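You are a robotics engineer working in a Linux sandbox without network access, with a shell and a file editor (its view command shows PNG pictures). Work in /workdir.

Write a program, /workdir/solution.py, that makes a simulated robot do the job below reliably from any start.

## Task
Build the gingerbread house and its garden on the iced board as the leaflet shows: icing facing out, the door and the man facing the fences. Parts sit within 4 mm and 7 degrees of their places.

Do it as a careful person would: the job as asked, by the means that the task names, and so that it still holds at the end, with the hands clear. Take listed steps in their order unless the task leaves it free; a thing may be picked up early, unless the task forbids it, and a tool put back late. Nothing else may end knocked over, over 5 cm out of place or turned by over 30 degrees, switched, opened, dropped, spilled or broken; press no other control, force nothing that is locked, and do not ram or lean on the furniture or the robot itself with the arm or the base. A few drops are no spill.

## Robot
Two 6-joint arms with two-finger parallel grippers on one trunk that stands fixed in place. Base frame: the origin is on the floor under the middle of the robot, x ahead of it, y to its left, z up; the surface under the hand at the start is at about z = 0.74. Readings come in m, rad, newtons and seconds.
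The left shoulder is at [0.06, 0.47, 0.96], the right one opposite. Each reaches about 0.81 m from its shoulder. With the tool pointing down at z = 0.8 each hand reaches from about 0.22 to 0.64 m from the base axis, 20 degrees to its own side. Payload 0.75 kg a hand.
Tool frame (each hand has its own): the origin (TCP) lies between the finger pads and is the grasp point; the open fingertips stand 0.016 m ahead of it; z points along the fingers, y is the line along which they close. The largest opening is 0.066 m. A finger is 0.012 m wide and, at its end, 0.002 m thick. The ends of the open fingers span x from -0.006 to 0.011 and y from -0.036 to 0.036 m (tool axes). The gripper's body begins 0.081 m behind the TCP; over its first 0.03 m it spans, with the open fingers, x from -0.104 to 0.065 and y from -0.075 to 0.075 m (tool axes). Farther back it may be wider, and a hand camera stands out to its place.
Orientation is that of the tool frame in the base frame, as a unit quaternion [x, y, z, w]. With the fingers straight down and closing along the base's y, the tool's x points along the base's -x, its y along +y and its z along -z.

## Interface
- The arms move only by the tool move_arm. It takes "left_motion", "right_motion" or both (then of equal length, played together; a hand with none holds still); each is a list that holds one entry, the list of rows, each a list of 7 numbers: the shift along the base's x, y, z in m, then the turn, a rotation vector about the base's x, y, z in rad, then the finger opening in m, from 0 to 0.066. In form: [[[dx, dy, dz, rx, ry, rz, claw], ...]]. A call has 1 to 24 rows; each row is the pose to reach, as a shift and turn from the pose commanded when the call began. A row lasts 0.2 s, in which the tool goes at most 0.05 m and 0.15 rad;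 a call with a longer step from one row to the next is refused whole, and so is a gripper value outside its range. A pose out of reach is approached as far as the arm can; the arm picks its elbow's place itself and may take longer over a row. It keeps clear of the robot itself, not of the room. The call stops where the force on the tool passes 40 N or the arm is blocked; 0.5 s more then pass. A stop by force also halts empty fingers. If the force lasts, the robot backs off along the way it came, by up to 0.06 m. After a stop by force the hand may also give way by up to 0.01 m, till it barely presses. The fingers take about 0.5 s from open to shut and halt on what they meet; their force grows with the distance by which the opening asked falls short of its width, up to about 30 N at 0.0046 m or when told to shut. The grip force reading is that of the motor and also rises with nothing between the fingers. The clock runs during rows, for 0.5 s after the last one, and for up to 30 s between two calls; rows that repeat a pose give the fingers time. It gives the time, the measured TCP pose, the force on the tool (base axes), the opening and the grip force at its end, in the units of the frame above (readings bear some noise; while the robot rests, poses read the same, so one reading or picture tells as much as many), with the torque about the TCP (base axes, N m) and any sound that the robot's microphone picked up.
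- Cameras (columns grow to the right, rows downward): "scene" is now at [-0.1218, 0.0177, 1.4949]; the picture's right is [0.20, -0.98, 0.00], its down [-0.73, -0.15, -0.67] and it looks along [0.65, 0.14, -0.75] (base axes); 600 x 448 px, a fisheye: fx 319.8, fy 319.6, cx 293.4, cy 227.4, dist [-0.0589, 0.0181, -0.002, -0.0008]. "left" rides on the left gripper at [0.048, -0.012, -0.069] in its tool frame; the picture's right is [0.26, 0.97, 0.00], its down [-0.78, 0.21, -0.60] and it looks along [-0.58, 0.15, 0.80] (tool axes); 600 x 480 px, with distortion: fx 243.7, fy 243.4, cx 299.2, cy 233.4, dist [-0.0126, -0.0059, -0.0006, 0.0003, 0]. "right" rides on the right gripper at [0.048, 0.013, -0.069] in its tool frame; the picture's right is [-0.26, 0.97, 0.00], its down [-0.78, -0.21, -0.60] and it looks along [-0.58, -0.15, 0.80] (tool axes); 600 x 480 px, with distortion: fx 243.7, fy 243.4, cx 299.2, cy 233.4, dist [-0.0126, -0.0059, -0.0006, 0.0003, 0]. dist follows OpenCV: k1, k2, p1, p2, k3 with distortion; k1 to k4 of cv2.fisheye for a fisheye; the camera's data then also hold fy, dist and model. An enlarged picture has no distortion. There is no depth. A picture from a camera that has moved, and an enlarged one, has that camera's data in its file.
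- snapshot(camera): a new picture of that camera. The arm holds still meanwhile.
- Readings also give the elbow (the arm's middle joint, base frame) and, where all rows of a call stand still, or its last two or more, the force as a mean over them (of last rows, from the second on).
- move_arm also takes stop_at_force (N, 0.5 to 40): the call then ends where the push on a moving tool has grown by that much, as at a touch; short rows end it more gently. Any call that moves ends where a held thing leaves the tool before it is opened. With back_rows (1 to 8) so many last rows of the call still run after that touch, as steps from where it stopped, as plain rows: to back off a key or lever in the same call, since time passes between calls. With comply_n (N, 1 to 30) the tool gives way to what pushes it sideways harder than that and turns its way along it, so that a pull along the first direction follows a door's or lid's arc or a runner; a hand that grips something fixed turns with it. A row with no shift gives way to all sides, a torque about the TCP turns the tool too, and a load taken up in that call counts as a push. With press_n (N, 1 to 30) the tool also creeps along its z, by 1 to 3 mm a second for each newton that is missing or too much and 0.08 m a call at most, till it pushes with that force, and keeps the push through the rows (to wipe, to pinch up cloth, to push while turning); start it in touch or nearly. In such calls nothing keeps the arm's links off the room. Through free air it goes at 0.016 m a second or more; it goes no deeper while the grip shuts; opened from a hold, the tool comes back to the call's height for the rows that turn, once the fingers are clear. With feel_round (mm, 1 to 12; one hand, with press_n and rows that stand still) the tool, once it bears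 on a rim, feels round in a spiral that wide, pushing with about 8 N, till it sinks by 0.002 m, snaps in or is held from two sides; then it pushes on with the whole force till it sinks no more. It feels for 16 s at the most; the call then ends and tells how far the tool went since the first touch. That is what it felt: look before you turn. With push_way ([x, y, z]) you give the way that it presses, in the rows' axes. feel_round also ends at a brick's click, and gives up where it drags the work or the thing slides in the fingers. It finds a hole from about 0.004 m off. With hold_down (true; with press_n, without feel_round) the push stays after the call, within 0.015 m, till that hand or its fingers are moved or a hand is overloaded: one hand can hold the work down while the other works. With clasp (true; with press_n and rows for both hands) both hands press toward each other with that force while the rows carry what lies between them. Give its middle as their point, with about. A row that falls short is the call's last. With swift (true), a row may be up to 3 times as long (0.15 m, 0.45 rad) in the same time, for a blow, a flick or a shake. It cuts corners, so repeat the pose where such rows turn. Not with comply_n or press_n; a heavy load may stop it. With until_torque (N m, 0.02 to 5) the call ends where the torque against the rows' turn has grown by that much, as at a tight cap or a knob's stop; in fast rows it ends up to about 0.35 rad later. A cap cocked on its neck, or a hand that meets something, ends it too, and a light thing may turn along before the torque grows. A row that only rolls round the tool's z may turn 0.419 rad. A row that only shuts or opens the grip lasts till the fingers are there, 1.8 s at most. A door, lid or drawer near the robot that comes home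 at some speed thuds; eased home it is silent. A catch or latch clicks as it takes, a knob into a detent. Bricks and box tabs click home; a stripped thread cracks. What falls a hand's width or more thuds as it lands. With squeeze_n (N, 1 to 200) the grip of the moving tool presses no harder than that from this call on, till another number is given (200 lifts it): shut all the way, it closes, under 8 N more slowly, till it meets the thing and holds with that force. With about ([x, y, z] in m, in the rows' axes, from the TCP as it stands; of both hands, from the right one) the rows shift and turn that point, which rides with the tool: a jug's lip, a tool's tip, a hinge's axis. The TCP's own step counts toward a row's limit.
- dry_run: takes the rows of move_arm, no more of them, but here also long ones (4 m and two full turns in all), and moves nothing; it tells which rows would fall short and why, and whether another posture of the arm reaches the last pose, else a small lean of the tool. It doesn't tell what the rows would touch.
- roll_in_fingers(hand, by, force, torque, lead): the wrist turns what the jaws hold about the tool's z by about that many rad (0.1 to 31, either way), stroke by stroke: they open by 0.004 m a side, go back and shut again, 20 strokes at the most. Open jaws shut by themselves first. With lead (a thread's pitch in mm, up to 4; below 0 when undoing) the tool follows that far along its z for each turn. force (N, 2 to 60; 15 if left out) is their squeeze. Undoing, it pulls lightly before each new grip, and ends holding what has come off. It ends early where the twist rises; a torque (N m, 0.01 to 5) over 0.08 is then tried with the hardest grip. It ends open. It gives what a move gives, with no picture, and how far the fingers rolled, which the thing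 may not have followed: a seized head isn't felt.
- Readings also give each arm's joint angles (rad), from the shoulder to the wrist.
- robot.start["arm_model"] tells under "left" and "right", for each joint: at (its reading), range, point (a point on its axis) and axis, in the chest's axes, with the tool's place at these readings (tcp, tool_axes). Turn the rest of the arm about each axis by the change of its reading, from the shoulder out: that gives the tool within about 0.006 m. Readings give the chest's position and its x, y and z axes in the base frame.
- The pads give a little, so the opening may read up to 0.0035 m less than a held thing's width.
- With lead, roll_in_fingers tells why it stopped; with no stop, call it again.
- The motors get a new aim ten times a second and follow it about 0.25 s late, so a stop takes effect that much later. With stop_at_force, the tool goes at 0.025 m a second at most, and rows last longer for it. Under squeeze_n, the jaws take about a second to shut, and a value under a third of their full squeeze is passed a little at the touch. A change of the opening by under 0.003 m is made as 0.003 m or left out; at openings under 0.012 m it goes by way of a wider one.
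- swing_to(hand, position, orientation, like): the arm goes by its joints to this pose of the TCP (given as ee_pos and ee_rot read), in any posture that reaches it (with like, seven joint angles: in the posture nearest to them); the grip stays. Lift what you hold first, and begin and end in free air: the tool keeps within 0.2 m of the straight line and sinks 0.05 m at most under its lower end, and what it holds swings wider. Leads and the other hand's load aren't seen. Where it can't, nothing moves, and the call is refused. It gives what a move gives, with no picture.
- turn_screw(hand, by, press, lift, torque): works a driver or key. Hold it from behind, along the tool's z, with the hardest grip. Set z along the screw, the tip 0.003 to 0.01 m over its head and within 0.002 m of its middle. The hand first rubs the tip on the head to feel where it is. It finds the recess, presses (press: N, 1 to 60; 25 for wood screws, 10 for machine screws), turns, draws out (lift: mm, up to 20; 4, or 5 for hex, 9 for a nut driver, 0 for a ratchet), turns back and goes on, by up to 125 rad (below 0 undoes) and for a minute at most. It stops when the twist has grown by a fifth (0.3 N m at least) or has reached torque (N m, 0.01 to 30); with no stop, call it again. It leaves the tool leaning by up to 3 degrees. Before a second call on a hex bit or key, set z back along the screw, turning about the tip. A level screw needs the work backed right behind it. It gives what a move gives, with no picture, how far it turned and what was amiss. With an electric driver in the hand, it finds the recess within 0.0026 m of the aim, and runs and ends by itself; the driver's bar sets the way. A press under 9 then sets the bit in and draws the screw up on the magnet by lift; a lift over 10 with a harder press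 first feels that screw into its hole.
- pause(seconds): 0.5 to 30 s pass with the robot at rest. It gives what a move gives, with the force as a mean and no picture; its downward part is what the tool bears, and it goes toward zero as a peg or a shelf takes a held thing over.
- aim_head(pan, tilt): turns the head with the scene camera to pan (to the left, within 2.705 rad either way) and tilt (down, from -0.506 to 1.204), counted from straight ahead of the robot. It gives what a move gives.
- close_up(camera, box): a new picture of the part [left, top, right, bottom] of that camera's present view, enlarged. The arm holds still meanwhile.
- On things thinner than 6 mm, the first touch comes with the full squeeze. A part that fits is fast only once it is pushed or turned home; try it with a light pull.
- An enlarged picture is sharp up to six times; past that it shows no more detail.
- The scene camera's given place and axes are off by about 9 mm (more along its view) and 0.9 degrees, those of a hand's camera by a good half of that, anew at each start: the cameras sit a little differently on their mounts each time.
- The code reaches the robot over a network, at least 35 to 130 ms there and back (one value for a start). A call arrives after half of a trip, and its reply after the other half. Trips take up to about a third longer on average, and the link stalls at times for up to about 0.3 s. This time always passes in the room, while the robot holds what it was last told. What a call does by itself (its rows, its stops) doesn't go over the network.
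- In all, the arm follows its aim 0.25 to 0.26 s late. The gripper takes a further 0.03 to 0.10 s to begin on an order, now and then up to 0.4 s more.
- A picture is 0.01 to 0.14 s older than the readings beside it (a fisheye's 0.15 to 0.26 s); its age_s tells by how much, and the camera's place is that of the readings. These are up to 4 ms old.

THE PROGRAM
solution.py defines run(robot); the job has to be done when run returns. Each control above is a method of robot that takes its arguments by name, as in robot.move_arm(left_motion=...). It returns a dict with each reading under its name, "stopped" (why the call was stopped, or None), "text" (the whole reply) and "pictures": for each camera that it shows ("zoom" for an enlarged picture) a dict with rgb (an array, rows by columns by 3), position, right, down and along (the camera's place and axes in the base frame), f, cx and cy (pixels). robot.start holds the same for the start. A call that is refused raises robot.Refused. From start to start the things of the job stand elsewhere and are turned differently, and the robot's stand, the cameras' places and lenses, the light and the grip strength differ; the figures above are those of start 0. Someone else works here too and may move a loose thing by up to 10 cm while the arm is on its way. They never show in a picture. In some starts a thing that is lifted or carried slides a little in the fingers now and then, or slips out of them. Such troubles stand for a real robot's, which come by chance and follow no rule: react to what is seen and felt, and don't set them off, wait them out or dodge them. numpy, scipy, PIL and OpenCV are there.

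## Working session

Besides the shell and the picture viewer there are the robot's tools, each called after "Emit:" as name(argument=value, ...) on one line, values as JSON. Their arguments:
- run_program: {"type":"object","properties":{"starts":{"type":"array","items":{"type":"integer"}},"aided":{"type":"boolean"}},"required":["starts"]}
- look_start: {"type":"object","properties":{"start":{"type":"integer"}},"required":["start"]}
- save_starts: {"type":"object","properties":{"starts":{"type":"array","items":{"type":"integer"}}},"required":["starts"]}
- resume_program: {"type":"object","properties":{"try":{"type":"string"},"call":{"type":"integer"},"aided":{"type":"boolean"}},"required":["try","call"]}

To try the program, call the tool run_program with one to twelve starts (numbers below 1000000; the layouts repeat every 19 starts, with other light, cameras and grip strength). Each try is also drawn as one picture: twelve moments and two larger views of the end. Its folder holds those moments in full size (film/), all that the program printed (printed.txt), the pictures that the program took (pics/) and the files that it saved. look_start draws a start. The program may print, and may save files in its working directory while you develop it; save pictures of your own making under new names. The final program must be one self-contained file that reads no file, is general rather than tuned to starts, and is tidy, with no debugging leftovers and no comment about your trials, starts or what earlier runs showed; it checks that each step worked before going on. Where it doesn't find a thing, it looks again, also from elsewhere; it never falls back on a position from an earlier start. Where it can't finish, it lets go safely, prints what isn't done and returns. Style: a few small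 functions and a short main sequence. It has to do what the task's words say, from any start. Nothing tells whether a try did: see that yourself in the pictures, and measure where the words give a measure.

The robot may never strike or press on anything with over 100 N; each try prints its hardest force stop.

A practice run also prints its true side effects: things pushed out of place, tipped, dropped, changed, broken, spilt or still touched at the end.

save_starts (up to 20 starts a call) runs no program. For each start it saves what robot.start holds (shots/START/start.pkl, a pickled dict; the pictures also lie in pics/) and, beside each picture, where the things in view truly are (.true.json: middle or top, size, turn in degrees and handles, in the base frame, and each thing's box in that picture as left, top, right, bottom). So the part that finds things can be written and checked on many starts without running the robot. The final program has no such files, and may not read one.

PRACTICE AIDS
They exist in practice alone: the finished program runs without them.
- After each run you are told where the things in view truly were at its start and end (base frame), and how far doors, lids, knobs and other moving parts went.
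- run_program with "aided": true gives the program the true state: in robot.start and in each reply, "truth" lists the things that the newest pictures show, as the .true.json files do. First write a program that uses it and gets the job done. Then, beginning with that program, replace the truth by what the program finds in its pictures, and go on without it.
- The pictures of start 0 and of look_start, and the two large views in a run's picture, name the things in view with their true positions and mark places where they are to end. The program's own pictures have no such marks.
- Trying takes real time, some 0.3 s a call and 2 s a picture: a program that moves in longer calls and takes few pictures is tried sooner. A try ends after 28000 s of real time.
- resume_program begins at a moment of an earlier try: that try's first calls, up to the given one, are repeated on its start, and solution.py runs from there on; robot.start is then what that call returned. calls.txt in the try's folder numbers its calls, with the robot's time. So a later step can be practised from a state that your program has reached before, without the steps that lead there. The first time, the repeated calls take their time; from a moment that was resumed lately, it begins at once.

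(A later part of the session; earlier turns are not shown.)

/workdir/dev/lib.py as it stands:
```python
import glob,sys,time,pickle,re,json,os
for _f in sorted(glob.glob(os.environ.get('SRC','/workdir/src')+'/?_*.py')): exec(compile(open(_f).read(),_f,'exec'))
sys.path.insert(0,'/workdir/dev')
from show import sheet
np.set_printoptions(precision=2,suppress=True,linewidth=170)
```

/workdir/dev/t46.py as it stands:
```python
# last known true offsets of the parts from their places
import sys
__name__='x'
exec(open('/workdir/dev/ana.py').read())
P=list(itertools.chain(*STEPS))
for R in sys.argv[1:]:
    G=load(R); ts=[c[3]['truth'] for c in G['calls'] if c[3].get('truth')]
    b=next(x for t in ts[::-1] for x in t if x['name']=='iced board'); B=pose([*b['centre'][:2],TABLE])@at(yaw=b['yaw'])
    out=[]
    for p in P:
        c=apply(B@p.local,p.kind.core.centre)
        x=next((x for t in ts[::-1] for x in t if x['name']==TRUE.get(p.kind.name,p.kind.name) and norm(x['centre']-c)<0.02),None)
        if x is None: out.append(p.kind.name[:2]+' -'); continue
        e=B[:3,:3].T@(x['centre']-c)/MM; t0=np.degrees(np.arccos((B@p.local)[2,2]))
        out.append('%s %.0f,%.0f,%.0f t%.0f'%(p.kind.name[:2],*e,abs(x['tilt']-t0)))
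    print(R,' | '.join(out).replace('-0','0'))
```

Emit:
run_program(starts=[133,135,136,137,138,140,141,144,145,147,150,151], aided=true)

```text
start 133: the program ran to its end; ended at 1471 s after 778 calls; force stops 0; side effects: none; picture: runs/018_start133/film.png
truly, at the start (base frame, m): iced board middle [0.498, -0.078, 0.756], turned -90.0 degrees; gingerbread door gable middle [0.552, 0.199, 0.812], turned -85.0 degrees; gingerbread window gable middle [0.623, 0.206, 0.812], turned -85.0 degrees; gingerbread side wall middle [0.413, 0.187, 0.783], turned -85.0 degrees; gingerbread side wall middle [0.483, 0.193, 0.783], turned -85.0 degrees; gingerbread roof middle [0.405, 0.412, 0.754], turned -114.0 degrees; gingerbread roof middle [0.748, 0.36, 0.754], turned 51.0 degrees; biscuit tree middle [0.625, -0.343, 0.793], turned -98.0 degrees; biscuit tree middle [0.613, -0.426, 0.793], turned -98.0 degrees; gingerbread man middle [0.535, -0.372, 0.786], turned -98.0 degrees; wafer fence middle [0.457, -0.319, 0.772], turned -98.0 degrees; wafer fence middle [0.445, -0.402, 0.772], turned -98.0 degrees; red lollipop middle [0.799, -0.422, 0.748], turned 64.0 degrees; yellow lollipop middle [0.498, -0.486, 0.748], turned 122.0 degrees; candy stick middle [0.57, -0.519, 0.758], turned -94.0 degrees; wall stand middle [0.518, 0.196, 0.751], turned -85.0 degrees
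truly, at the end (base frame, m): iced board middle [0.498, -0.078, 0.756], turned -90.0 degrees; gingerbread door gable middle [0.486, -0.078, 0.814], turned -90.0 degrees; gingerbread window gable middle [0.579, -0.078, 0.814], turned 90.0 degrees; gingerbread side wall middle [0.534, -0.128, 0.785], turned 0.0 degrees; gingerbread side wall middle [0.534, -0.028, 0.785], turned -180.0 degrees; gingerbread roof middle [0.534, -0.033, 0.85], turned 90.0 degrees; gingerbread roof middle [0.534, -0.123, 0.85], turned -90.0 degrees; biscuit tree middle [0.558, 0.037, 0.795], turned -91.0 degrees; biscuit tree middle [0.558, -0.192, 0.795], turned -90.0 degrees; gingerbread man middle [0.44, -0.077, 0.788], turned -91.0 degrees; wafer fence middle [0.404, -0.028, 0.774], turned 90.0 degrees; wafer fence middle [0.404, -0.127, 0.774], turned 89.0 degrees; red lollipop middle [0.458, 0.036, 0.791], turned -148.0 degrees; yellow lollipop middle [0.457, -0.191, 0.791], turned -144.0 degrees; candy stick middle [0.534, -0.078, 0.881], turned -90.0 degrees
[331] the roof goes askew
[778] All parts are in their places.
calls 778 sim 1463 s real 4988 s cpu 320 s

start 135: the program ran to its end; ended at 1507 s after 833 calls; force stops 0; side effects: none; picture: runs/018_start135/film.png
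truly, at the start (base frame, m): iced board middle [0.427, -0.148, 0.756], turned -90.0 degrees; gingerbread door gable middle [0.486, 0.11, 0.812], turned -92.0 degrees; gingerbread window gable middle [0.557, 0.108, 0.812], turned -92.0 degrees; gingerbread side wall middle [0.347, 0.114, 0.783], turned -92.0 degrees; gingerbread side wall middle [0.417, 0.112, 0.783], turned -92.0 degrees; gingerbread roof middle [0.352, 0.342, 0.754], turned -90.0 degrees; gingerbread roof middle [0.715, 0.247, 0.754], turned 126.0 degrees; biscuit tree middle [0.517, -0.378, 0.793], turned -90.0 degrees; biscuit tree middle [0.517, -0.462, 0.793], turned -90.0 degrees; gingerbread man middle [0.432, -0.42, 0.786], turned -90.0 degrees; wafer fence middle [0.347, -0.378, 0.772], turned -90.0 degrees; wafer fence middle [0.347, -0.462, 0.772], turned -90.0 degrees; red lollipop middle [0.313, -0.67, 0.748], turned 20.0 degrees; yellow lollipop middle [0.575, -0.637, 0.748], turned -22.0 degrees; candy stick middle [0.366, -0.591, 0.758], turned -91.0 degrees; trimmings stand middle [0.432, -0.42, 0.754], turned -90.0 degrees
truly, at the end (base frame, m): iced board middle [0.427, -0.148, 0.756], turned -90.0 degrees; gingerbread door gable middle [0.415, -0.148, 0.814], turned -90.0 degrees; gingerbread window gable middle [0.508, -0.149, 0.814], turned 90.0 degrees; gingerbread side wall middle [0.462, -0.199, 0.785], turned 0.0 degrees; gingerbread side wall middle [0.462, -0.098, 0.785], turned 180.0 degrees; gingerbread roof middle [0.463, -0.104, 0.85], turned 90.0 degrees; gingerbread roof middle [0.461, -0.193, 0.85], turned 90.0 degrees; biscuit tree middle [0.487, -0.034, 0.795], turned -90.0 degrees; biscuit tree middle [0.487, -0.264, 0.795], turned -90.0 degrees;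 gingerbread man middle [0.369, -0.148, 0.788], turned -90.0 degrees; wafer fence middle [0.333, -0.099, 0.774], turned -88.0 degrees; wafer fence middle [0.334, -0.198, 0.774], turned -91.0 degrees; red lollipop middle [0.389, -0.037, 0.791], turned -122.0 degrees; yellow lollipop middle [0.389, -0.26, 0.791], turned -77.0 degrees; candy stick middle [0.462, -0.148, 0.881], turned -90.0 degrees; candy rest middle [0.366, -0.591, 0.748], turned -91.0 degrees
[833] All parts are in their places.
calls 833 sim 1500 s real 5378 s cpu 309 s

start 136: the program ran to its end; ended at 1389 s after 752 calls; force stops 0; side effects: none; picture: runs/018_start136/film.png
truly, at the start (base frame, m): iced board middle [0.462, -0.042, 0.756], turned -90.0 degrees; gingerbread door gable middle [0.497, 0.22, 0.812], turned -89.0 degrees; gingerbread window gable middle [0.568, 0.221, 0.812], turned -89.0 degrees; gingerbread side wall middle [0.358, 0.219, 0.783], turned -89.0 degrees; gingerbread side wall middle [0.428, 0.22, 0.783], turned -89.0 degrees; gingerbread roof middle [0.361, 0.459, 0.754], turned 36.0 degrees; gingerbread roof middle [0.642, 0.375, 0.754], turned -133.0 degrees; biscuit tree middle [0.563, -0.292, 0.793], turned -92.0 degrees; biscuit tree middle [0.56, -0.376, 0.793], turned -92.0 degrees; gingerbread man middle [0.476, -0.33, 0.786], turned -92.0 degrees; wafer fence middle [0.393, -0.285, 0.772], turned -92.0 degrees; wafer fence middle [0.39, -0.369, 0.772], turned -92.0 degrees; red lollipop middle [0.701, -0.452, 0.748], turned 15.0 degrees; yellow lollipop middle [0.426, -0.468, 0.772], turned -110.0 degrees; candy stick middle [0.505, -0.493, 0.758], turned -105.0 degrees; trimmings stand middle [0.476, -0.33, 0.754], turned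 -92.0 degrees
truly, at the end (base frame, m): iced board middle [0.463, -0.042, 0.756], turned -90.0 degrees; gingerbread door gable middle [0.451, -0.042, 0.814], turned -90.0 degrees; gingerbread window gable middle [0.544, -0.042, 0.814], turned 90.0 degrees; gingerbread side wall middle [0.499, -0.093, 0.785], turned 0.0 degrees; gingerbread side wall middle [0.499, 0.009, 0.785], turned -180.0 degrees; gingerbread roof middle [0.498, 0.002, 0.85], turned -90.0 degrees; gingerbread roof middle [0.499, -0.087, 0.85], turned 90.0 degrees; biscuit tree middle [0.522, 0.072, 0.795], turned -90.0 degrees; biscuit tree middle [0.523, -0.157, 0.795], turned -90.0 degrees; gingerbread man middle [0.405, -0.043, 0.788], turned -90.0 degrees; wafer fence middle [0.367, 0.007, 0.774], turned -90.0 degrees; wafer fence middle [0.369, -0.092, 0.774], turned 90.0 degrees; red lollipop middle [0.424, 0.071, 0.791], turned -130.0 degrees; yellow lollipop middle [0.422, -0.154, 0.791], turned -171.0 degrees; candy stick middle [0.497, -0.042, 0.881], turned 90.0 degrees
[752] All parts are in their places.
calls 752 sim 1382 s real 4810 s cpu 306 s

start 137: the program ran to its end; ended at 1673 s after 909 calls; force stops 0; side effects: none; picture: runs/018_start137/film.png
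truly, at the start (base frame, m): iced board middle [0.462, 0.028, 0.756], turned -90.0 degrees; gingerbread door gable middle [0.509, 0.264, 0.812], turned -94.0 degrees; gingerbread window gable middle [0.58, 0.258, 0.812], turned -94.0 degrees; gingerbread side wall middle [0.371, 0.274, 0.783], turned -94.0 degrees; gingerbread side wall middle [0.441, 0.269, 0.783], turned -94.0 degrees; gingerbread roof middle [0.362, 0.487, 0.754], turned 167.0 degrees; gingerbread roof middle [0.676, 0.441, 0.754], turned -155.0 degrees; biscuit tree middle [0.592, -0.245, 0.793], turned -103.0 degrees; biscuit tree middle [0.572, -0.326, 0.793], turned -103.0 degrees; gingerbread man middle [0.499, -0.266, 0.786], turned -103.0 degrees; wafer fence middle [0.426, -0.205, 0.772], turned -103.0 degrees; wafer fence middle [0.407, -0.287, 0.772], turned -103.0 degrees; red lollipop middle [0.391, -0.166, 0.758], turned 115.0 degrees; yellow lollipop middle [0.367, -0.274, 0.772], turned 169.0 degrees; candy stick middle [0.459, -0.423, 0.758], turned -90.0 degrees; wall stand middle [0.475, 0.266, 0.751], turned -94.0 degrees
truly, at the end (base frame, m): iced board middle [0.463, 0.028, 0.756], turned -90.0 degrees; gingerbread door gable middle [0.451, 0.028, 0.814], turned -90.0 degrees; gingerbread window gable middle [0.544, 0.028, 0.814], turned 90.0 degrees; gingerbread side wall middle [0.499, -0.022, 0.785], turned 0.0 degrees; gingerbread side wall middle [0.499, 0.079, 0.785], turned -180.0 degrees; gingerbread roof middle [0.499, 0.073, 0.85], turned 90.0 degrees; gingerbread roof middle [0.499, -0.017, 0.85], turned -90.0 degrees; biscuit tree middle [0.523, 0.143, 0.795], turned -90.0 degrees; biscuit tree middle [0.523, -0.086, 0.795], turned -90.0 degrees; gingerbread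 man middle [0.405, 0.029, 0.788], turned -91.0 degrees; wafer fence middle [0.369, 0.079, 0.774], turned -90.0 degrees; wafer fence middle [0.369, -0.022, 0.774], turned 90.0 degrees; red lollipop middle [0.423, 0.141, 0.791], turned -131.0 degrees; yellow lollipop middle [0.423, -0.085, 0.791], turned 24.0 degrees; candy stick middle [0.497, 0.028, 0.881], turned -90.0 degrees
[391] the roof goes askew
[651] the tree doesn't go in
[909] All parts are in their places.
calls 909 sim 1665 s real 5695 s cpu 378 s

start 138: the program ran to its end; ended at 1363 s after 749 calls; force stops 0; side effects: none; picture: runs/018_start138/film.png
truly, at the start (base frame, m): iced board middle [0.462, 0.028, 0.756], turned -90.0 degrees; gingerbread door gable middle [0.518, 0.263, 0.812], turned -94.0 degrees; gingerbread window gable middle [0.589, 0.258, 0.812], turned -94.0 degrees; gingerbread side wall middle [0.379, 0.273, 0.783], turned -94.0 degrees; gingerbread side wall middle [0.449, 0.268, 0.783], turned -94.0 degrees; gingerbread roof middle [0.369, 0.502, 0.754], turned 1.0 degrees; gingerbread roof middle [0.604, 0.493, 0.754], turned 166.0 degrees; biscuit tree middle [0.577, -0.227, 0.793], turned -93.0 degrees; biscuit tree middle [0.572, -0.311, 0.793], turned -93.0 degrees; gingerbread man middle [0.49, -0.264, 0.786], turned -93.0 degrees; wafer fence middle [0.407, -0.218, 0.772], turned -93.0 degrees; wafer fence middle [0.403, -0.302, 0.772], turned -93.0 degrees; red lollipop middle [0.337, -0.035, 0.748], turned 141.0 degrees; yellow lollipop middle [0.353, -0.364, 0.757], turned 51.0 degrees; candy stick middle [0.348, -0.414, 0.758], turned -59.0 degrees; wall stand middle [0.484, 0.266, 0.751], turned -94.0 degrees
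truly, at the end (base frame, m): iced board middle [0.462, 0.028, 0.756], turned -90.0 degrees; gingerbread door gable middle [0.451, 0.028, 0.814], turned -90.0 degrees; gingerbread window gable middle [0.544, 0.028, 0.814], turned 90.0 degrees; gingerbread side wall middle [0.498, -0.023, 0.785], turned 0.0 degrees; gingerbread side wall middle [0.498, 0.078, 0.785], turned -180.0 degrees; gingerbread roof middle [0.497, 0.073, 0.85], turned -90.0 degrees; gingerbread roof middle [0.498, -0.017, 0.85], turned 90.0 degrees; biscuit tree middle [0.522, 0.143, 0.795], turned -91.0 degrees; biscuit tree middle [0.523, -0.086, 0.795], turned -90.0 degrees; gingerbread man middle [0.405, 0.029, 0.788], turned -90.0 degrees; wafer fence middle [0.369, 0.079, 0.774], turned -90.0 degrees; wafer fence middle [0.368, -0.022, 0.775], turned 90.0 degrees; red lollipop middle [0.423, 0.14, 0.791], turned 92.0 degrees; yellow lollipop middle [0.424, -0.084, 0.791], turned -166.0 degrees; candy stick middle [0.499, 0.028, 0.881], turned 4.0 degrees; candy rest middle [0.348, -0.415, 0.748], turned -59.0 degrees
[519] the tree doesn't go in
[749] All parts are in their places.
calls 749 sim 1356 s real 4748 s cpu 312 s

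start 140: the program ran to its end; ended at 1317 s after 737 calls; force stops 0; side effects: none; picture: runs/018_start140/film.png
truly, at the start (base frame, m): iced board middle [0.498, -0.007, 0.756], turned -90.0 degrees; gingerbread door gable middle [0.537, 0.243, 0.812], turned -90.0 degrees; gingerbread window gable middle [0.608, 0.243, 0.812], turned -90.0 degrees; gingerbread side wall middle [0.398, 0.243, 0.783], turned -90.0 degrees; gingerbread side wall middle [0.468, 0.243, 0.783], turned -90.0 degrees; gingerbread roof middle [0.426, 0.435, 0.754], turned -95.0 degrees; gingerbread roof middle [0.756, 0.422, 0.754], turned 176.0 degrees; biscuit tree middle [0.637, -0.257, 0.793], turned -87.0 degrees; biscuit tree middle [0.64, -0.341, 0.793], turned -87.0 degrees; gingerbread man middle [0.553, -0.303, 0.786], turned -87.0 degrees; wafer fence middle [0.467, -0.265, 0.772], turned -87.0 degrees; wafer fence middle [0.47, -0.348, 0.772], turned -87.0 degrees; red lollipop middle [0.349, -0.207, 0.748], turned 16.0 degrees; yellow lollipop middle [0.497, -0.449, 0.759], turned 125.0 degrees; candy stick middle [0.564, -0.447, 0.758], turned -103.0 degrees; wall stand middle [0.503, 0.243, 0.751], turned -90.0 degrees
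truly, at the end (base frame, m): iced board middle [0.498, -0.007, 0.756], turned -90.0 degrees; gingerbread door gable middle [0.486, -0.007, 0.814], turned -90.0 degrees; gingerbread window gable middle [0.579, -0.007, 0.814], turned 90.0 degrees; gingerbread side wall middle [0.533, -0.058, 0.785], turned 0.0 degrees; gingerbread side wall middle [0.533, 0.044, 0.785], turned 180.0 degrees; gingerbread roof middle [0.533, -0.051, 0.85], turned 90.0 degrees; gingerbread roof middle [0.533, 0.038, 0.85], turned 90.0 degrees; biscuit tree middle [0.558, 0.108, 0.795], turned -90.0 degrees; biscuit tree middle [0.558, -0.122, 0.795], turned -90.0 degrees; gingerbread man middle [0.44, -0.007, 0.788], turned -90.0 degrees; wafer fence middle [0.404, 0.044, 0.774], turned 90.0 degrees; wafer fence middle [0.404, -0.056, 0.774], turned -90.0 degrees; red lollipop middle [0.458, 0.105, 0.791], turned 167.0 degrees; yellow lollipop middle [0.458, -0.117, 0.791], turned -111.0 degrees; candy stick middle [0.532, -0.007, 0.881], turned -90.0 degrees
[737] All parts are in their places.
calls 737 sim 1311 s real 4806 s cpu 305 s

start 141: the program ran to its end; ended at 1868 s after 990 calls; force stops 0; side effects: none; picture: runs/018_start141/film.png
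truly, at the start (base frame, m): iced board middle [0.392, 0.028, 0.756], turned -90.0 degrees; gingerbread door gable middle [0.453, 0.266, 0.812], turned -95.0 degrees; gingerbread window gable middle [0.524, 0.259, 0.812], turned -95.0 degrees; gingerbread side wall middle [0.315, 0.279, 0.783], turned -95.0 degrees; gingerbread side wall middle [0.384, 0.272, 0.783], turned -95.0 degrees; gingerbread roof middle [0.338, 0.443, 0.754], turned -121.0 degrees; gingerbread roof middle [0.5, 0.518, 0.754], turned 13.0 degrees; biscuit tree middle [0.485, -0.212, 0.793], turned -84.0 degrees; biscuit tree middle [0.493, -0.296, 0.793], turned -84.0 degrees; gingerbread man middle [0.404, -0.262, 0.786], turned -84.0 degrees; wafer fence middle [0.315, -0.229, 0.772], turned -84.0 degrees; wafer fence middle [0.324, -0.313, 0.772], turned -84.0 degrees; red lollipop middle [0.525, -0.063, 0.752], turned 28.0 degrees; yellow lollipop middle [0.211, -0.173, 0.748], turned -180.0 degrees; candy stick middle [0.43, -0.418, 0.758], turned -128.0 degrees; wall stand middle [0.419, 0.269, 0.751], turned -95.0 degrees
truly, at the end (base frame, m): iced board middle [0.392, 0.028, 0.756], turned -90.0 degrees; gingerbread door gable middle [0.38, 0.028, 0.814], turned -90.0 degrees; gingerbread window gable middle [0.473, 0.028, 0.814], turned 90.0 degrees; gingerbread side wall middle [0.427, -0.022, 0.785], turned 0.0 degrees; gingerbread side wall middle [0.426, 0.079, 0.785], turned -180.0 degrees; gingerbread roof middle [0.426, -0.017, 0.85], turned 90.0 degrees; gingerbread roof middle [0.427, 0.073, 0.85], turned 90.0 degrees; biscuit tree middle [0.452, 0.143, 0.795], turned -90.0 degrees; biscuit tree middle [0.452, -0.086, 0.795], turned -90.0 degrees; gingerbread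 man middle [0.334, 0.028, 0.788], turned -90.0 degrees; wafer fence middle [0.298, 0.079, 0.774], turned 90.0 degrees; wafer fence middle [0.297, -0.022, 0.775], turned 90.0 degrees; red lollipop middle [0.353, 0.14, 0.791], turned 157.0 degrees; yellow lollipop middle [0.352, -0.084, 0.791], turned -24.0 degrees; candy stick middle [0.424, 0.028, 0.881], turned 90.0 degrees; candy rest middle [0.43, -0.418, 0.748], turned -128.0 degrees
[309] the roof goes askew
[335] the left arm can't reach
[398] the roof doesn't go in
[426] the roof doesn't go in
[452] the roof doesn't go in
[480] the roof doesn't go in
[950] the fence goes askew
[990] All parts are in their places.
calls 990 sim 1862 s real 6305 s cpu 487 s

start 144: the program ran to its end; ended at 1609 s after 914 calls; force stops 0; side effects: none; picture: runs/018_start144/film.png
truly, at the start (base frame, m): iced board middle [0.462, 0.028, 0.756], turned -90.0 degrees; gingerbread door gable middle [0.511, 0.292, 0.812], turned -85.0 degrees; gingerbread window gable middle [0.582, 0.298, 0.812], turned -85.0 degrees; gingerbread side wall middle [0.373, 0.279, 0.783], turned -85.0 degrees; gingerbread side wall middle [0.442, 0.285, 0.783], turned -85.0 degrees; gingerbread roof middle [0.382, 0.547, 0.754], turned -52.0 degrees; gingerbread roof middle [0.616, 0.484, 0.754], turned 158.0 degrees; biscuit tree middle [0.566, -0.201, 0.793], turned -84.0 degrees; biscuit tree middle [0.575, -0.285, 0.793], turned -84.0 degrees; gingerbread man middle [0.486, -0.252, 0.786], turned -84.0 degrees; wafer fence middle [0.397, -0.219, 0.772], turned -84.0 degrees; wafer fence middle [0.406, -0.303, 0.772], turned -84.0 degrees; red lollipop middle [0.666, -0.092, 0.748], turned -7.0 degrees;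 yellow lollipop middle [0.638, -0.365, 0.752], turned 140.0 degrees; candy stick middle [0.366, -0.396, 0.758], turned -100.0 degrees; trimmings stand middle [0.486, -0.252, 0.754], turned -84.0 degrees
truly, at the end (base frame, m): iced board middle [0.463, 0.028, 0.756], turned -90.0 degrees; gingerbread door gable middle [0.451, 0.028, 0.814], turned -90.0 degrees; gingerbread window gable middle [0.544, 0.028, 0.814], turned 90.0 degrees; gingerbread side wall middle [0.498, -0.022, 0.785], turned 0.0 degrees; gingerbread side wall middle [0.498, 0.079, 0.785], turned 180.0 degrees; gingerbread roof middle [0.499, 0.073, 0.85], turned -90.0 degrees; gingerbread roof middle [0.498, -0.017, 0.85], turned 90.0 degrees; biscuit tree middle [0.523, 0.143, 0.795], turned -90.0 degrees; biscuit tree middle [0.523, -0.087, 0.795], turned -91.0 degrees; gingerbread man middle [0.405, 0.029, 0.788], turned -90.0 degrees; wafer fence middle [0.368, 0.078, 0.774], turned 90.0 degrees; wafer fence middle [0.369, -0.021, 0.774], turned 90.0 degrees; red lollipop middle [0.424, 0.141, 0.791], turned 145.0 degrees; yellow lollipop middle [0.423, -0.084, 0.791], turned -165.0 degrees; candy stick middle [0.499, 0.028, 0.881], turned -90.0 degrees; candy rest middle [0.366, -0.396, 0.748], turned -99.0 degrees
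[914] All parts are in their places.
calls 914 sim 1603 s real 5497 s cpu 349 s

start 145: the program ran to its end; ended at 1469 s after 796 calls; force stops 0; side effects: none; picture: runs/018_start145/film.png
truly, at the start (base frame, m): iced board middle [0.392, -0.113, 0.756], turned -90.0 degrees; gingerbread door gable middle [0.448, 0.139, 0.812], turned -88.0 degrees; gingerbread window gable middle [0.519, 0.142, 0.812], turned -88.0 degrees; gingerbread side wall middle [0.309, 0.133, 0.783], turned -88.0 degrees; gingerbread side wall middle [0.379, 0.136, 0.783], turned -88.0 degrees; gingerbread roof middle [0.353, 0.386, 0.754], turned -47.0 degrees; gingerbread roof middle [0.599, 0.341, 0.754], turned -126.0 degrees; biscuit tree middle [0.482, -0.343, 0.793], turned -90.0 degrees; biscuit tree middle [0.482, -0.427, 0.793], turned -90.0 degrees; gingerbread man middle [0.397, -0.385, 0.786], turned -90.0 degrees; wafer fence middle [0.312, -0.343, 0.772], turned -90.0 degrees; wafer fence middle [0.312, -0.427, 0.772], turned -90.0 degrees; red lollipop middle [0.518, -0.167, 0.748], turned -175.0 degrees; yellow lollipop middle [0.519, -0.367, 0.753], turned -137.0 degrees; candy stick middle [0.426, -0.572, 0.758], turned -116.0 degrees; trimmings stand middle [0.397, -0.385, 0.754], turned -90.0 degrees
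truly, at the end (base frame, m): iced board middle [0.392, -0.113, 0.756], turned -90.0 degrees; gingerbread door gable middle [0.38, -0.113, 0.814], turned -90.0 degrees; gingerbread window gable middle [0.474, -0.113, 0.814], turned 90.0 degrees; gingerbread side wall middle [0.427, -0.165, 0.785], turned 0.0 degrees; gingerbread side wall middle [0.427, -0.063, 0.785], turned -180.0 degrees; gingerbread roof middle [0.428, -0.069, 0.85], turned -90.0 degrees; gingerbread roof middle [0.428, -0.158, 0.85], turned 90.0 degrees; biscuit tree middle [0.452, 0.002, 0.795], turned -90.0 degrees; biscuit tree middle [0.451, -0.228, 0.795], turned -90.0 degrees; gingerbread man middle [0.333, -0.113, 0.788], turned -90.0 degrees; wafer fence middle [0.298, -0.063, 0.774], turned -90.0 degrees; wafer fence middle [0.298, -0.163, 0.774], turned 90.0 degrees; red lollipop middle [0.352, -0.002, 0.791], turned -31.0 degrees; yellow lollipop middle [0.352, -0.224, 0.791], turned -49.0 degrees; candy stick middle [0.426, -0.113, 0.881], turned 90.0 degrees; candy rest middle [0.425, -0.574, 0.748], turned -116.0 degrees
[191] the side wall goes askew
[268] the side wall goes askew
[796] All parts are in their places.
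calls 796 sim 1462 s real 5279 s cpu 345 s

start 147: the program ran to its end; ended at 1547 s after 786 calls; force stops 0; side effects: none; picture: runs/018_start147/film.png
truly, at the start (base frame, m): iced board middle [0.462, -0.113, 0.756], turned -90.0 degrees; gingerbread door gable middle [0.515, 0.167, 0.812], turned -80.0 degrees; gingerbread window gable middle [0.585, 0.179, 0.812], turned -80.0 degrees; gingerbread side wall middle [0.378, 0.144, 0.783], turned -80.0 degrees; gingerbread side wall middle [0.447, 0.155, 0.783], turned -80.0 degrees; gingerbread roof middle [0.346, 0.371, 0.754], turned -93.0 degrees; gingerbread roof middle [0.681, 0.364, 0.754], turned -134.0 degrees; biscuit tree middle [0.552, -0.343, 0.793], turned -90.0 degrees; biscuit tree middle [0.552, -0.427, 0.793], turned -90.0 degrees; gingerbread man middle [0.467, -0.385, 0.786], turned -90.0 degrees; wafer fence middle [0.382, -0.343, 0.772], turned -90.0 degrees; wafer fence middle [0.382, -0.427, 0.772], turned -90.0 degrees; red lollipop middle [0.771, -0.345, 0.748], turned 71.0 degrees; yellow lollipop middle [0.646, -0.66, 0.748], turned 21.0 degrees; candy stick middle [0.432, -0.526, 0.758], turned -86.0 degrees; trimmings stand middle [0.467, -0.385, 0.754], turned -90.0 degrees
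truly, at the end (base frame, m): iced board middle [0.451, -0.116, 0.756], turned -89.0 degrees; gingerbread door gable middle [0.439, -0.115, 0.814], turned -89.0 degrees; gingerbread window gable middle [0.532, -0.113, 0.814], turned 91.0 degrees; gingerbread side wall middle [0.488, -0.167, 0.785], turned 2.0 degrees; gingerbread side wall middle [0.486, -0.068, 0.785], turned -179.0 degrees; gingerbread roof middle [0.488, -0.159, 0.85], turned 91.0 degrees; gingerbread roof middle [0.485, -0.07, 0.85], turned 91.0 degrees; biscuit tree middle [0.509, 0.0, 0.795], turned -89.0 degrees; biscuit tree middle [0.514, -0.229, 0.795], turned -89.0 degrees; gingerbread man middle [0.467, -0.385, 0.786], turned -90.0 degrees; wafer fence middle [0.382, -0.343, 0.772], turned -90.0 degrees; red lollipop middle [0.406, -0.005, 0.791], turned -93.0 degrees; candy stick middle [0.487, -0.114, 0.881], turned 91.0 degrees; wall stand middle [0.481, 0.161, 0.751], turned -80.0 degrees
[369] the left arm stopped: stopped in row 1 (left hand): the held thing left the tool; the commanded pose is now the measured one
[430] no grip gets the side wall to its place
[438] no grip gets the side wall to its place
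[452] no grip gets the side wall to its place
[460] no grip gets the side wall to its place
[474] no grip gets the side wall to its place
[482] no grip gets the side wall to its place
[533] no grip gets the side wall to its place
[541] no grip gets the side wall to its place
[556] no grip gets the side wall to its place
[564] no grip gets the side wall to its place
[579] no grip gets the side wall to its place
[587] no grip gets the side wall to its place
[778] no grip gets the side wall to its place
[786] no grip gets the side wall to its place
too many troubles
calls 786 sim 1547 s real 5318 s cpu 382 s

start 150: the program ran to its end; ended at 1381 s after 780 calls; force stops 0; side effects: none; picture: runs/018_start150/film.png
truly, at the start (base frame, m): iced board middle [0.462, 0.028, 0.756], turned -90.0 degrees; gingerbread door gable middle [0.515, 0.281, 0.812], turned -87.0 degrees; gingerbread window gable middle [0.586, 0.285, 0.812], turned -87.0 degrees; gingerbread side wall middle [0.376, 0.273, 0.783], turned -87.0 degrees; gingerbread side wall middle [0.446, 0.277, 0.783], turned -87.0 degrees; gingerbread roof middle [0.361, 0.487, 0.754], turned 54.0 degrees; gingerbread roof middle [0.542, 0.546, 0.754], turned -173.0 degrees; biscuit tree middle [0.547, -0.255, 0.793], turned -109.0 degrees; biscuit tree middle [0.52, -0.334, 0.793], turned -109.0 degrees; gingerbread man middle [0.453, -0.267, 0.786], turned -109.0 degrees; wafer fence middle [0.387, -0.199, 0.772], turned -109.0 degrees; wafer fence middle [0.359, -0.278, 0.772], turned -109.0 degrees; red lollipop middle [0.329, -0.32, 0.755], turned 49.0 degrees; yellow lollipop middle [0.466, -0.35, 0.756], turned 2.0 degrees; candy stick middle [0.402, -0.397, 0.758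], turned -109.0 degrees; wall stand middle [0.481, 0.279, 0.751], turned -87.0 degrees
truly, at the end (base frame, m): iced board middle [0.463, 0.028, 0.756], turned -90.0 degrees; gingerbread door gable middle [0.451, 0.028, 0.814], turned -90.0 degrees; gingerbread window gable middle [0.544, 0.028, 0.814], turned 90.0 degrees; gingerbread side wall middle [0.498, -0.022, 0.785], turned 0.0 degrees; gingerbread side wall middle [0.498, 0.079, 0.785], turned -180.0 degrees; gingerbread roof middle [0.498, -0.017, 0.85], turned 90.0 degrees; gingerbread roof middle [0.498, 0.073, 0.85], turned 90.0 degrees; biscuit tree middle [0.523, 0.143, 0.795], turned -90.0 degrees; biscuit tree middle [0.523, -0.086, 0.795], turned -90.0 degrees; gingerbread man middle [0.404, 0.029, 0.788], turned -90.0 degrees; wafer fence middle [0.369, 0.079, 0.774], turned -90.0 degrees; wafer fence middle [0.369, -0.021, 0.774], turned 89.0 degrees; red lollipop middle [0.422, 0.14, 0.791], turned -87.0 degrees; yellow lollipop middle [0.424, -0.083, 0.791], turned 24.0 degrees; candy stick middle [0.498, 0.028, 0.881], turned 90.0 degrees; candy rest middle [0.403, -0.397, 0.748], turned -109.0 degrees
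[780] All parts are in their places.
calls 780 sim 1375 s real 4772 s cpu 307 s

start 151: the program ran to its end; ended at 1251 s after 693 calls; force stops 0; side effects: none; picture: runs/018_start151/film.png
truly, at the start (base frame, m): iced board middle [0.392, 0.028, 0.756], turned -90.0 degrees; gingerbread door gable middle [0.455, 0.287, 0.812], turned -89.0 degrees; gingerbread window gable middle [0.526, 0.289, 0.812], turned -89.0 degrees; gingerbread side wall middle [0.316, 0.284, 0.783], turned -89.0 degrees; gingerbread side wall middle [0.386, 0.286, 0.783], turned -89.0 degrees; gingerbread roof middle [0.307, 0.508, 0.754], turned 115.0 degrees; gingerbread roof middle [0.555, 0.554, 0.754], turned 172.0 degrees; biscuit tree middle [0.484, -0.204, 0.793], turned -88.0 degrees; biscuit tree middle [0.487, -0.288, 0.793], turned -88.0 degrees; gingerbread man middle [0.4, -0.248, 0.786], turned -88.0 degrees; wafer fence middle [0.314, -0.209, 0.772], turned -88.0 degrees; wafer fence middle [0.317, -0.293, 0.772], turned -88.0 degrees; red lollipop middle [0.285, -0.368, 0.748], turned 127.0 degrees; yellow lollipop middle [0.62, -0.427, 0.748], turned 81.0 degrees; candy stick middle [0.552, -0.375, 0.758], turned -82.0 degrees; wall stand middle [0.421, 0.286, 0.751], turned -89.0 degrees
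truly, at the end (base frame, m): iced board middle [0.392, 0.028, 0.756], turned -90.0 degrees; gingerbread door gable middle [0.38, 0.028, 0.814], turned -90.0 degrees; gingerbread window gable middle [0.473, 0.028, 0.814], turned 90.0 degrees; gingerbread side wall middle [0.426, -0.023, 0.785], turned -1.0 degrees; gingerbread side wall middle [0.426, 0.079, 0.785], turned -180.0 degrees; gingerbread roof middle [0.427, -0.017, 0.85], turned -90.0 degrees; gingerbread roof middle [0.427, 0.073, 0.85], turned -90.0 degrees; biscuit tree middle [0.452, 0.143, 0.795], turned -90.0 degrees; biscuit tree middle [0.451, -0.087, 0.795], turned -90.0 degrees; gingerbread man middle [0.334, 0.029, 0.788], turned -90.0 degrees; wafer fence middle [0.297, 0.077, 0.774], turned 90.0 degrees; wafer fence middle [0.298, -0.021, 0.774], turned 90.0 degrees; red lollipop middle [0.352, 0.139, 0.791], turned 95.0 degrees; yellow lollipop middle [0.352, -0.084, 0.791], turned 63.0 degrees; candy stick middle [0.428, 0.028, 0.881], turned -90.0 degrees
[693] All parts are in their places.
calls 693 sim 1245 s real 4423 s cpu 306 s
```

```bash
cd /workdir; timeout 200 python dev/ana.py 18:147 ls | grep '#' | cut -c1-150 | head -70; timeout 100 python dev/t46.py 18:147 18:138 18:145 18:141
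```

```text
#62 pick_up left window gable
#74 hand_over left window gable
#90 put_down right window gable
#113 pick_up left door gable
#127 put_down left door gable
#154 pick_up left side wall
#164 hand_over left side wall
#180 put_down right side wall
#209 pick_up left side wall
#223 hand_over left side wall
#241 put_down right side wall
#280 pick_up left roof
#290 put_down left roof
#315 pick_up right roof
#327 put_down right roof
#358 pick_up left roof
#369 !! the left arm stopped: stopped in row 1 (left hand): the held thing left the tool; the commanded pose is now the measured one
#383 pick_up left roof
#393 put_down left roof
#430 !! no grip gets the side wall to its place
#438 !! no grip gets the side wall to its place
#452 !! no grip gets the side wall to its place
#460 !! no grip gets the side wall to its place
#474 !! no grip gets the side wall to its place
#482 !! no grip gets the side wall to its place
#484 pick_up right candy stick
#494 put_down right candy stick
#533 !! no grip gets the side wall to its place
#541 !! no grip gets the side wall to its place
#556 !! no grip gets the side wall to its place
#564 !! no grip gets the side wall to its place
#579 !! no grip gets the side wall to its place
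#587 !! no grip gets the side wall to its place
#589 pick_up right tree
#599 hand_over right tree
#616 put_down left tree
#639 pick_up right tree
#652 put_down right tree
#686 pick_up right red lollipop
#697 put_down right red lollipop
#721 pick_up right yellow lollipop
#734 put_down right yellow lollipop
#778 !! no grip gets the side wall to its place
#786 !! no grip gets the side wall to its place
18:147 wi -2,0,1 t0 | do -1,-1,1 t0 | si 4,1,1 t9 | si 1,1,1 t0 | ro 0,1,1 t0 | ro -2,0,1 t0 | ca -1,1,0 t0 | tr 0,0,0 t0 | tr -1,1,0 t0 | re 0,-3,1 t4 | ye -2,2,1 t3 | ma - | fe - | fe -
18:138 wi 0,1,1 t0 | do 0,0,1 t0 | si 1,1,1 t0 | si 0,1,1 t0 | ro 1,1,1 t0 | ro -1,0,1 t0 | ca 0,2,0 t0 | tr 0,0,0 t0 | tr -1,1,0 t0 | re 0,1,1 t0 | ye 0,2,1 t4 | ma -1,1,1 t0 | fe -1,1,1 t0 | fe 0,0,2 t0
18:145 wi 0,1,1 t0 | do 0,-1,1 t0 | si 1,0,1 t0 | si 1,0,1 t0 | ro 1,1,1 t0 | ro 0,1,1 t0 | ca 0,-1,0 t0 | tr 0,0,0 t0 | tr 0,-1,0 t0 | re 1,0,1 t0 | ye -1,0,1 t3 | ma 0,-1,1 t0 | fe 0,0,1 t0 | fe 0,0,1 t0
18:141 wi 0,0,1 t0 | do 0,-1,1 t0 | si 0,-1,1 t0 | si -1,0,1 t0 | ro 1,-1,1 t0 | ro -1,0,1 t0 | ca 0,-3,0 t0 | tr 0,0,0 t0 | tr -1,0,0 t0 | re 0,1,1 t3 | ye 0,0,1 t0 | ma 0,0,1 t0 | fe -1,0,1 t0 | fe 0,-1,2 t0
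```

View /workdir/runs/018_start138/film.png

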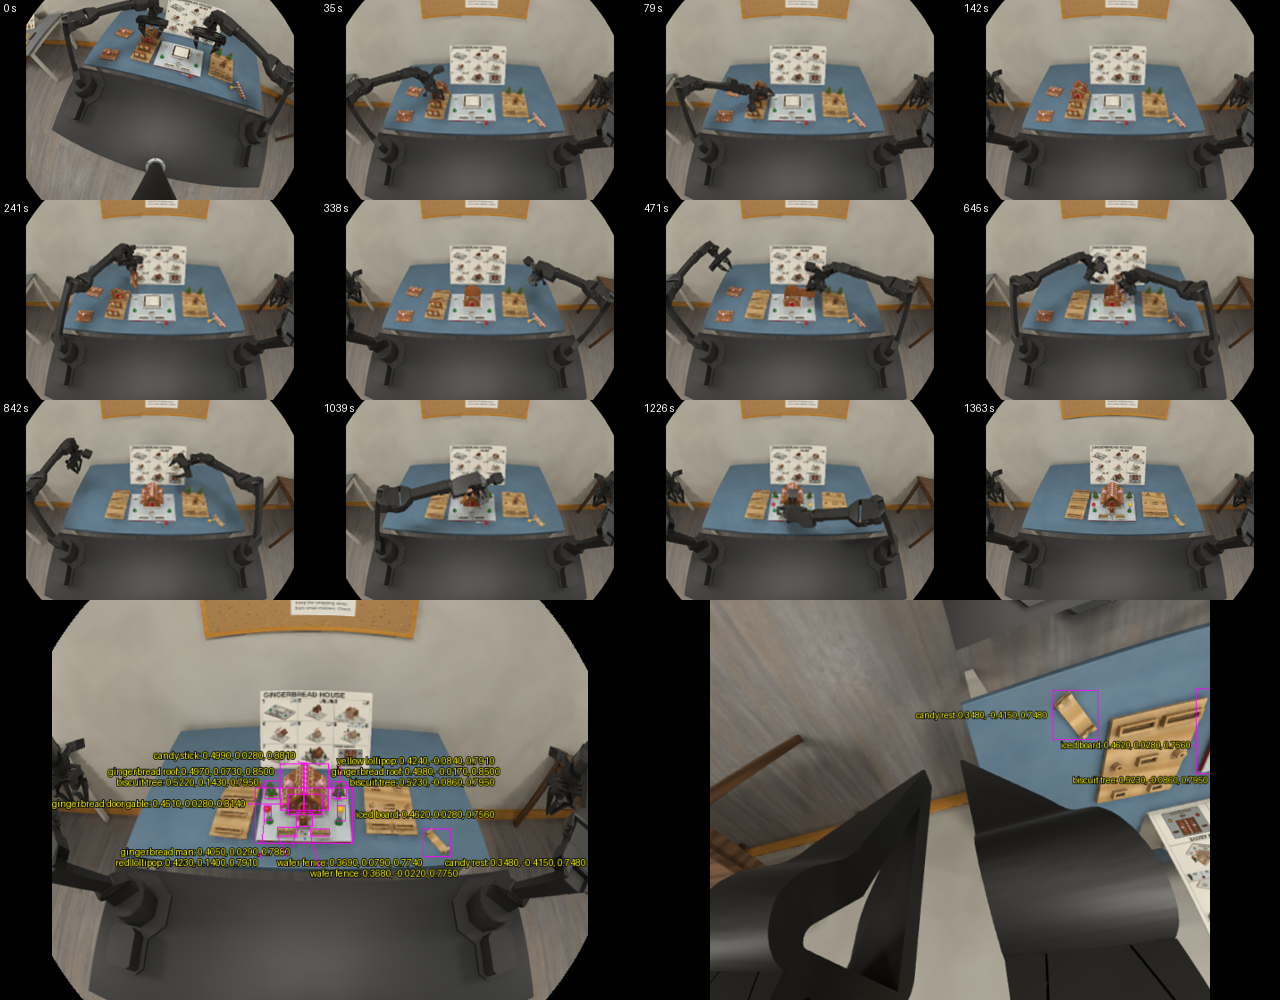

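```bash
cd /workdir && cat dev/t56.py; timeout 200 python dev/t56.py 18:147 'side wall' 240 440 | cut -c1-170 | head -70
```

```text
# belief against truth for one kind over a range of calls: RUN:START NAME lo hi
import sys
A=sys.argv[1:]; __name__='x'; exec(open('/workdir/dev/ana.py').read())
G=load(A[0]); last=None
for m in G['meas']:
    if m['name'].startswith(A[1]) and int(A[2])<=m['n']<=int(A[3]):
        t=truth_of(m,m['T']); b=next((x for x in m['truth'] if x['name']=='iced board'),None)
        if not t or not b: continue
        c=apply(m['T'],_KINDS[m['name']].core.centre); B=apply(m['board'],BOARD.core.centre)
        s='bel %s t%.0f true %s t%s'%(np.round((c-B)/MM,1),np.arccos(m['T'][2,2])/DEG,np.round((np.array(t['centre'])-b['centre'])/MM).astype(int),t.get('tilt',0))
        print(m['n'],m['cam'][0],m['r'],'%.2f/%d'%m['fits'][-1][:2],s)
240 s True 0.91/450 bel [-50.1 170.6 180.2] t30 true [-51 170 181] t30
241 r True 0.55/359 bel [-50.4 170.4 180.4] t30 true [-51 170 180] t30
246 s True 0.72/220 bel [ 33.7 -75.6  70.7] t1 true [ 32 -75  72] t0
247 r True 0.90/185 bel [ 32.5 -75.3  71. ] t1 true [ 32 -75  72] t0
251 l True 0.89/251 bel [ 31.  -59.4  63.5] t1 true [ 31 -59  64] t1
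252 s True 0.75/147 bel [ 31.1 -58.6  64. ] t0 true [ 31 -59  64] t1
253 r True 0.88/187 bel [ 31.1 -58.6  64. ] t1 true [ 31 -59  64] t1
257 l True 0.61/188 bel [ 34.7 -48.2  46.3] t7 true [ 35 -52  47] t1
258 s True 0.77/93 bel [ 34.6 -47.9  46.4] t7 true [ 35 -52  46] t1
259 r True 0.85/125 bel [ 34.2 -50.8  44.8] t2 true [ 35 -52  46] t1
262 l True 0.77/140 bel [ 35.7 -49.9  35.7] t1 true [ 36 -51  37] t1
263 s True 0.88/62 bel [ 35.7 -49.9  35.8] t1 true [ 36 -51  37] t1
264 r True 0.60/260 bel [ 36.4 -51.1  35.6] t3 true [ 36 -51  37] t1
266 l False 0.48/145 bel [ 37.3 -50.3  28.3] t0 true [ 37 -51  29] t1
267 s True 0.93/52 bel [ 37.3 -50.2  28.5] t0 true [ 37 -51  29] t1
268 r True 0.70/236 bel [ 37.9 -50.3  28.2] t0 true [ 37 -51  29] t1
272 r True 0.68/415 bel [ 35.5 -50.3  28.6] t1 true [ 37 -50  29] t0
277 s True 0.86/104 bel [ 35.5 -50.1  28.4] t1 true [ 37 -50  29] t0
278 s True 0.82/419 bel [35.2 51.6 28.4] t0 true [34 51 29] t0
377 s None 0.00/0 bel [ 36.7 -49.2  28.4] t1 true [ 37 -51  29] t0
378 s False 0.21/433 bel [33.9 52.4 28.4] t0 true [34 48 29] t9
380 s True 0.50/450 bel [33.8 55.  28.2] t5 true [34 48 29] t9
420 s None 0.00/0 bel [ 36.6 -49.2  28.4] t1 true [ 37 -51  29] t0
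421 s None 0.00/12 bel [33.9 55.  28.2] t5 true [35 48 29] t9
427 s None 0.00/12 bel [33.9 55.  28.2] t5 true [35 48 29] t9
430 r None 0.00/0 bel [33.9 55.  28.2] t5 true [35 48 29] t9
435 s None 0.00/12 bel [33.8 55.  28.2] t5 true [35 48 29] t9
438 r None 0.00/0 bel [33.8 55.  28.2] t5 true [35 48 29] t9
```

```bash
cd /workdir && timeout 200 python dev/ana.py 18:147 tr2 280 420 | cut -c1-170 | head -120
```

```text
248:n280 s wi+1.0/161 e(-0.5 0.9 -1.3) y91/90 t0/0
#280 pick_up left roof
249:n282 l ro+0.9/450 e(-2.3 1.1 -1.1) y87/-93 t0/0
250:n284 l ro+0.9/450 e(-2.3 1.1 -1.2) y87/-93 t0/0
251:n289 s ro*+0.6/450 e(-3.5 1.4 -1.8) y87/-93 t1/0
252:n290 l ro*+0.7/450 e(-3.3 1.6 -3.0) y87/-93 t0/0
#290 put_down left roof
254:n294 s ic+0.8/222 ro*+0.7/450 e(-1.4 0.1 0.7) y-177/4 t1/1
256:n295 l ic+0.8/128 ro*+0.7/450 e(-1.1 0.1 -0.4) y-177/4 t1/1
258:n298 r ic+0.8/195 ro*+0.7/450 e(-0.8 0.1 -1.3) y-180/1 t0/1
260:n299 s ic+0.8/110 ro*+0.6/381 e(-0.9 -0.1 -1.3) y-179/1 t0/1
262:n300 l ic+0.7/201 ro*+0.7/450 e(-1.0 -0.1 -1.4) y-179/1 t0/1
264:n305 r ic+0.8/184 ro*+0.8/450 e(-0.8 0.1 -1.3) y-180/1 t0/1
266:n306 s ic+0.9/96 ro*+0.8/440 e(-0.6 0.1 -1.2) y-180/1 t0/1
268:n307 l ic+0.7/205 ro*+0.7/450 e(-0.7 0.1 -1.3) y-180/1 t0/1
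270:n309 r ic+0.8/199 ro*+0.8/450 e(0.0 -0.4 -1.0) y-179/1 t0/0
272:n310 s ic+0.9/96 ro*+0.8/363 e(0.2 0.6 -0.9) y-179/1 t1/0
274:n311 l ic+0.7/214 ro*+0.7/450 e(0.1 0.5 -0.9) y-179/1 t1/0
276:n315 l ic+0.6/154 ro+0.9/450 e(-1.1 -0.1 -0.8) y-179/1 t0/0
#315 pick_up right roof
278:n319 r ic+0.6/111 ro+0.9/450 e(-1.2 -0.2 -0.9) y-179/1 t0/0
280:n321 r ic+0.6/129 ro+0.9/450 e(-1.2 -0.2 -0.9) y-179/1 t0/0
281:n326 s ro*NO0.5/450 e(-1.7 0.6 -2.0) y-178/2 t0/3
282:n327 r ro*+0.7/450 e(-1.3 0.1 -4.3) y-178/2 t2/3
#327 put_down right roof
286:n332 s icNO0.3/294 do+0.6/450 wi+0.8/115 ro*+0.7/450 e(-0.1 -0.5 1.2) y-90/89 t46/46
290:n333 r ic_0.3/44 do_0.0/0 wi+0.8/71 ro*+0.7/450 e(0.4 -0.5 1.4) y-90/89 t47/46
291:n336 s ic+0.9/450 e(0.0 0.0 -0.7) y-88/-89 t0/0
295:n339 s ic+0.8/304 do+0.9/450 wi+0.9/133 ro*+0.8/450 e(-0.9 -1.3 -1.4) y-89/90 t45/44
299:n340 r ic+0.8/32 do_0.0/0 wi_0.2/40 ro*+0.6/450 e(-0.5 -1.4 -1.5) y-88/90 t45/44
303:n344 l ic+0.8/300 do+0.8/91 wi+0.8/56 ro*NO0.5/450 e(-0.2 -0.8 -1.0) y-89/90 t45/44
307:n345 s ic+0.8/368 do+0.9/450 wi+0.9/60 ro*+0.7/450 e(-0.0 -0.6 -0.9) y-89/90 t45/44
311:n346 r ic+0.7/59 do_0.0/0 wi_0.5/23 ro*+0.6/450 e(-0.1 -0.6 -0.9) y-89/90 t45/44
315:n348 l ic+0.8/312 do+0.8/89 wi+0.9/36 ro*+0.6/450 e(0.4 -0.3 -1.4) y-88/90 t45/44
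319:n349 s ic+0.8/403 do+0.9/450 wi+0.9/60 ro*+0.8/450 e(0.4 -0.1 -0.4) y-88/90 t45/44
323:n350 r ic+0.6/65 do_0.0/0 wi_0.6/15 ro*+0.7/450 e(0.4 -0.1 -0.5) y-88/90 t45/44
327:n352 l ic+0.8/324 do+0.9/89 wi_0.9/25 ro*+0.5/450 e(-0.3 0.2 -1.1) y-89/90 t45/45
331:n353 s ic+0.8/406 do+0.9/450 wi+0.9/58 ro*+0.7/450 e(-0.1 0.3 -1.0) y-89/90 t45/45
335:n354 r ic+0.6/69 do_0.0/0 wi+0.6/30 ro*+0.7/450 e(0.1 0.1 -1.3) y-89/90 t45/45
337:n358 r ic+0.6/119 ro+0.9/450 e(0.0 0.2 -0.9) y-88/92 t45/45
#358 pick_up left roof
338:n363 l ro+0.9/450 e(-1.9 1.9 -0.5) y-133/-134 t0/0
339:n365 l ro+0.8/437 e(-1.9 1.9 -0.6) y-133/-134 t0/0
#369 !! the left arm stopped: stopped in row 1 (left hand): the held thing left the tool; the commanded pose is now the measured one
341:n372 s ro+0.8/450 e(-1.4 2.2 -1.1) y-133/-133 t0/0
340:n374 l ro+0.9/450 e(-1.9 2.4 -1.4) y-133/-133 t1/0
342:n376 s ic+0.9/450 e(0.0 -0.0 -0.7) y-88/-89 t0/0
343:n377 s si_0.0/0 e(-0.3 1.8 -1.2) y2/2 t1/0
344:n378 s siNO0.2/433 e(-0.1 4.4 -1.3) y-178/-179 t0/9
345:n379 s ic+0.9/450 e(0.0 -0.0 -0.7) y-88/-89 t0/0
346:n380 s si+0.5/450 e(-0.2 7.0 -1.4) y-178/-179 t5/9
347:n381 s do+0.9/450 e(1.1 -0.1 -1.7) y-88/-88 t0/0
348:n382 s wi+1.0/87 e(-0.1 -0.2 -0.8) y93/92 t0/0
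349:n383 s ro+0.8/450 e(-0.0 -0.1 -0.9) y-88/92 t45/45
#383 pick_up left roof
350:n385 l ro+0.9/450 e(-1.2 2.4 -0.4) y-133/-133 t0/0
351:n387 l ro+0.9/450 e(-1.1 2.5 -0.5) y-133/-133 t0/0
352:n392 s ro*NO0.5/450 e(-0.7 3.1 -1.6) y-133/-133 t0/0
353:n393 l ro*+0.8/450 e(-0.5 3.6 -1.9) y-132/-133 t1/0
#393 put_down left roof
357:n396 s ic+0.8/261 do+0.9/450 wi_1.0/27 ro*+0.6/450 e(-2.8 -0.1 1.1) y90/87 t45/46
361:n397 l ic+0.7/100 do+0.9/34 wi+1.0/57 ro*+0.7/450 e(-0.1 -2.4 -1.6) y88/87 t46/46
365:n400 r ic+0.7/98 do+0.7/79 wi+0.8/91 ro*+0.8/450 e(-0.7 -0.9 -0.4) y91/90 t44/44
369:n401 s ic+0.8/269 do+0.9/450 wi_0.9/17 ro*+0.6/450 e(-0.7 -0.8 -0.4) y91/90 t44/44
373:n402 l ic+0.9/45 do_0.9/20 wi_1.0/28 ro*+0.7/450 e(-0.3 -1.0 -0.5) y91/90 t44/44
377:n405 r ic+0.8/76 do+0.7/64 wi+0.8/65 ro*+0.6/298 e(-0.6 -1.1 -0.5) y92/92 t45/45
381:n406 s ic+0.8/261 do+1.0/427 wi_0.8/15 ro*+0.7/450 e(-0.5 -1.0 -0.7) y92/92 t45/45
385:n407 l ic+0.9/43 do_0.9/18 wi_0.9/23 ro*+0.7/450 e(-0.4 -1.1 -0.7) y92/92 t45/45
389:n409 r ic+0.7/108 do+0.6/31 wi+0.9/42 ro*+0.7/450 e(-0.4 -0.2 -0.9) y92/91 t45/45
393:n410 s ic+0.8/271 do+0.9/388 wi_0.0/14 ro*+0.8/450 e(-0.3 -1.2 -0.9) y92/91 t45/45
397:n411 l ic+0.8/40 do_0.8/16 wi_0.9/23 ro*+0.6/450 e(-0.2 -0.3 -0.9) y92/91 t45/45
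399:n415 l ic+0.8/139 ro+0.7/450 e(-0.8 -0.1 -0.9) y92/91 t45/45
400:n419 s ic+0.9/450 e(0.0 0.0 -0.7) y-88/-89 t0/0
401:n420 s si_0.0/0 e(-0.3 1.8 -1.2) y2/2 t1/0
```

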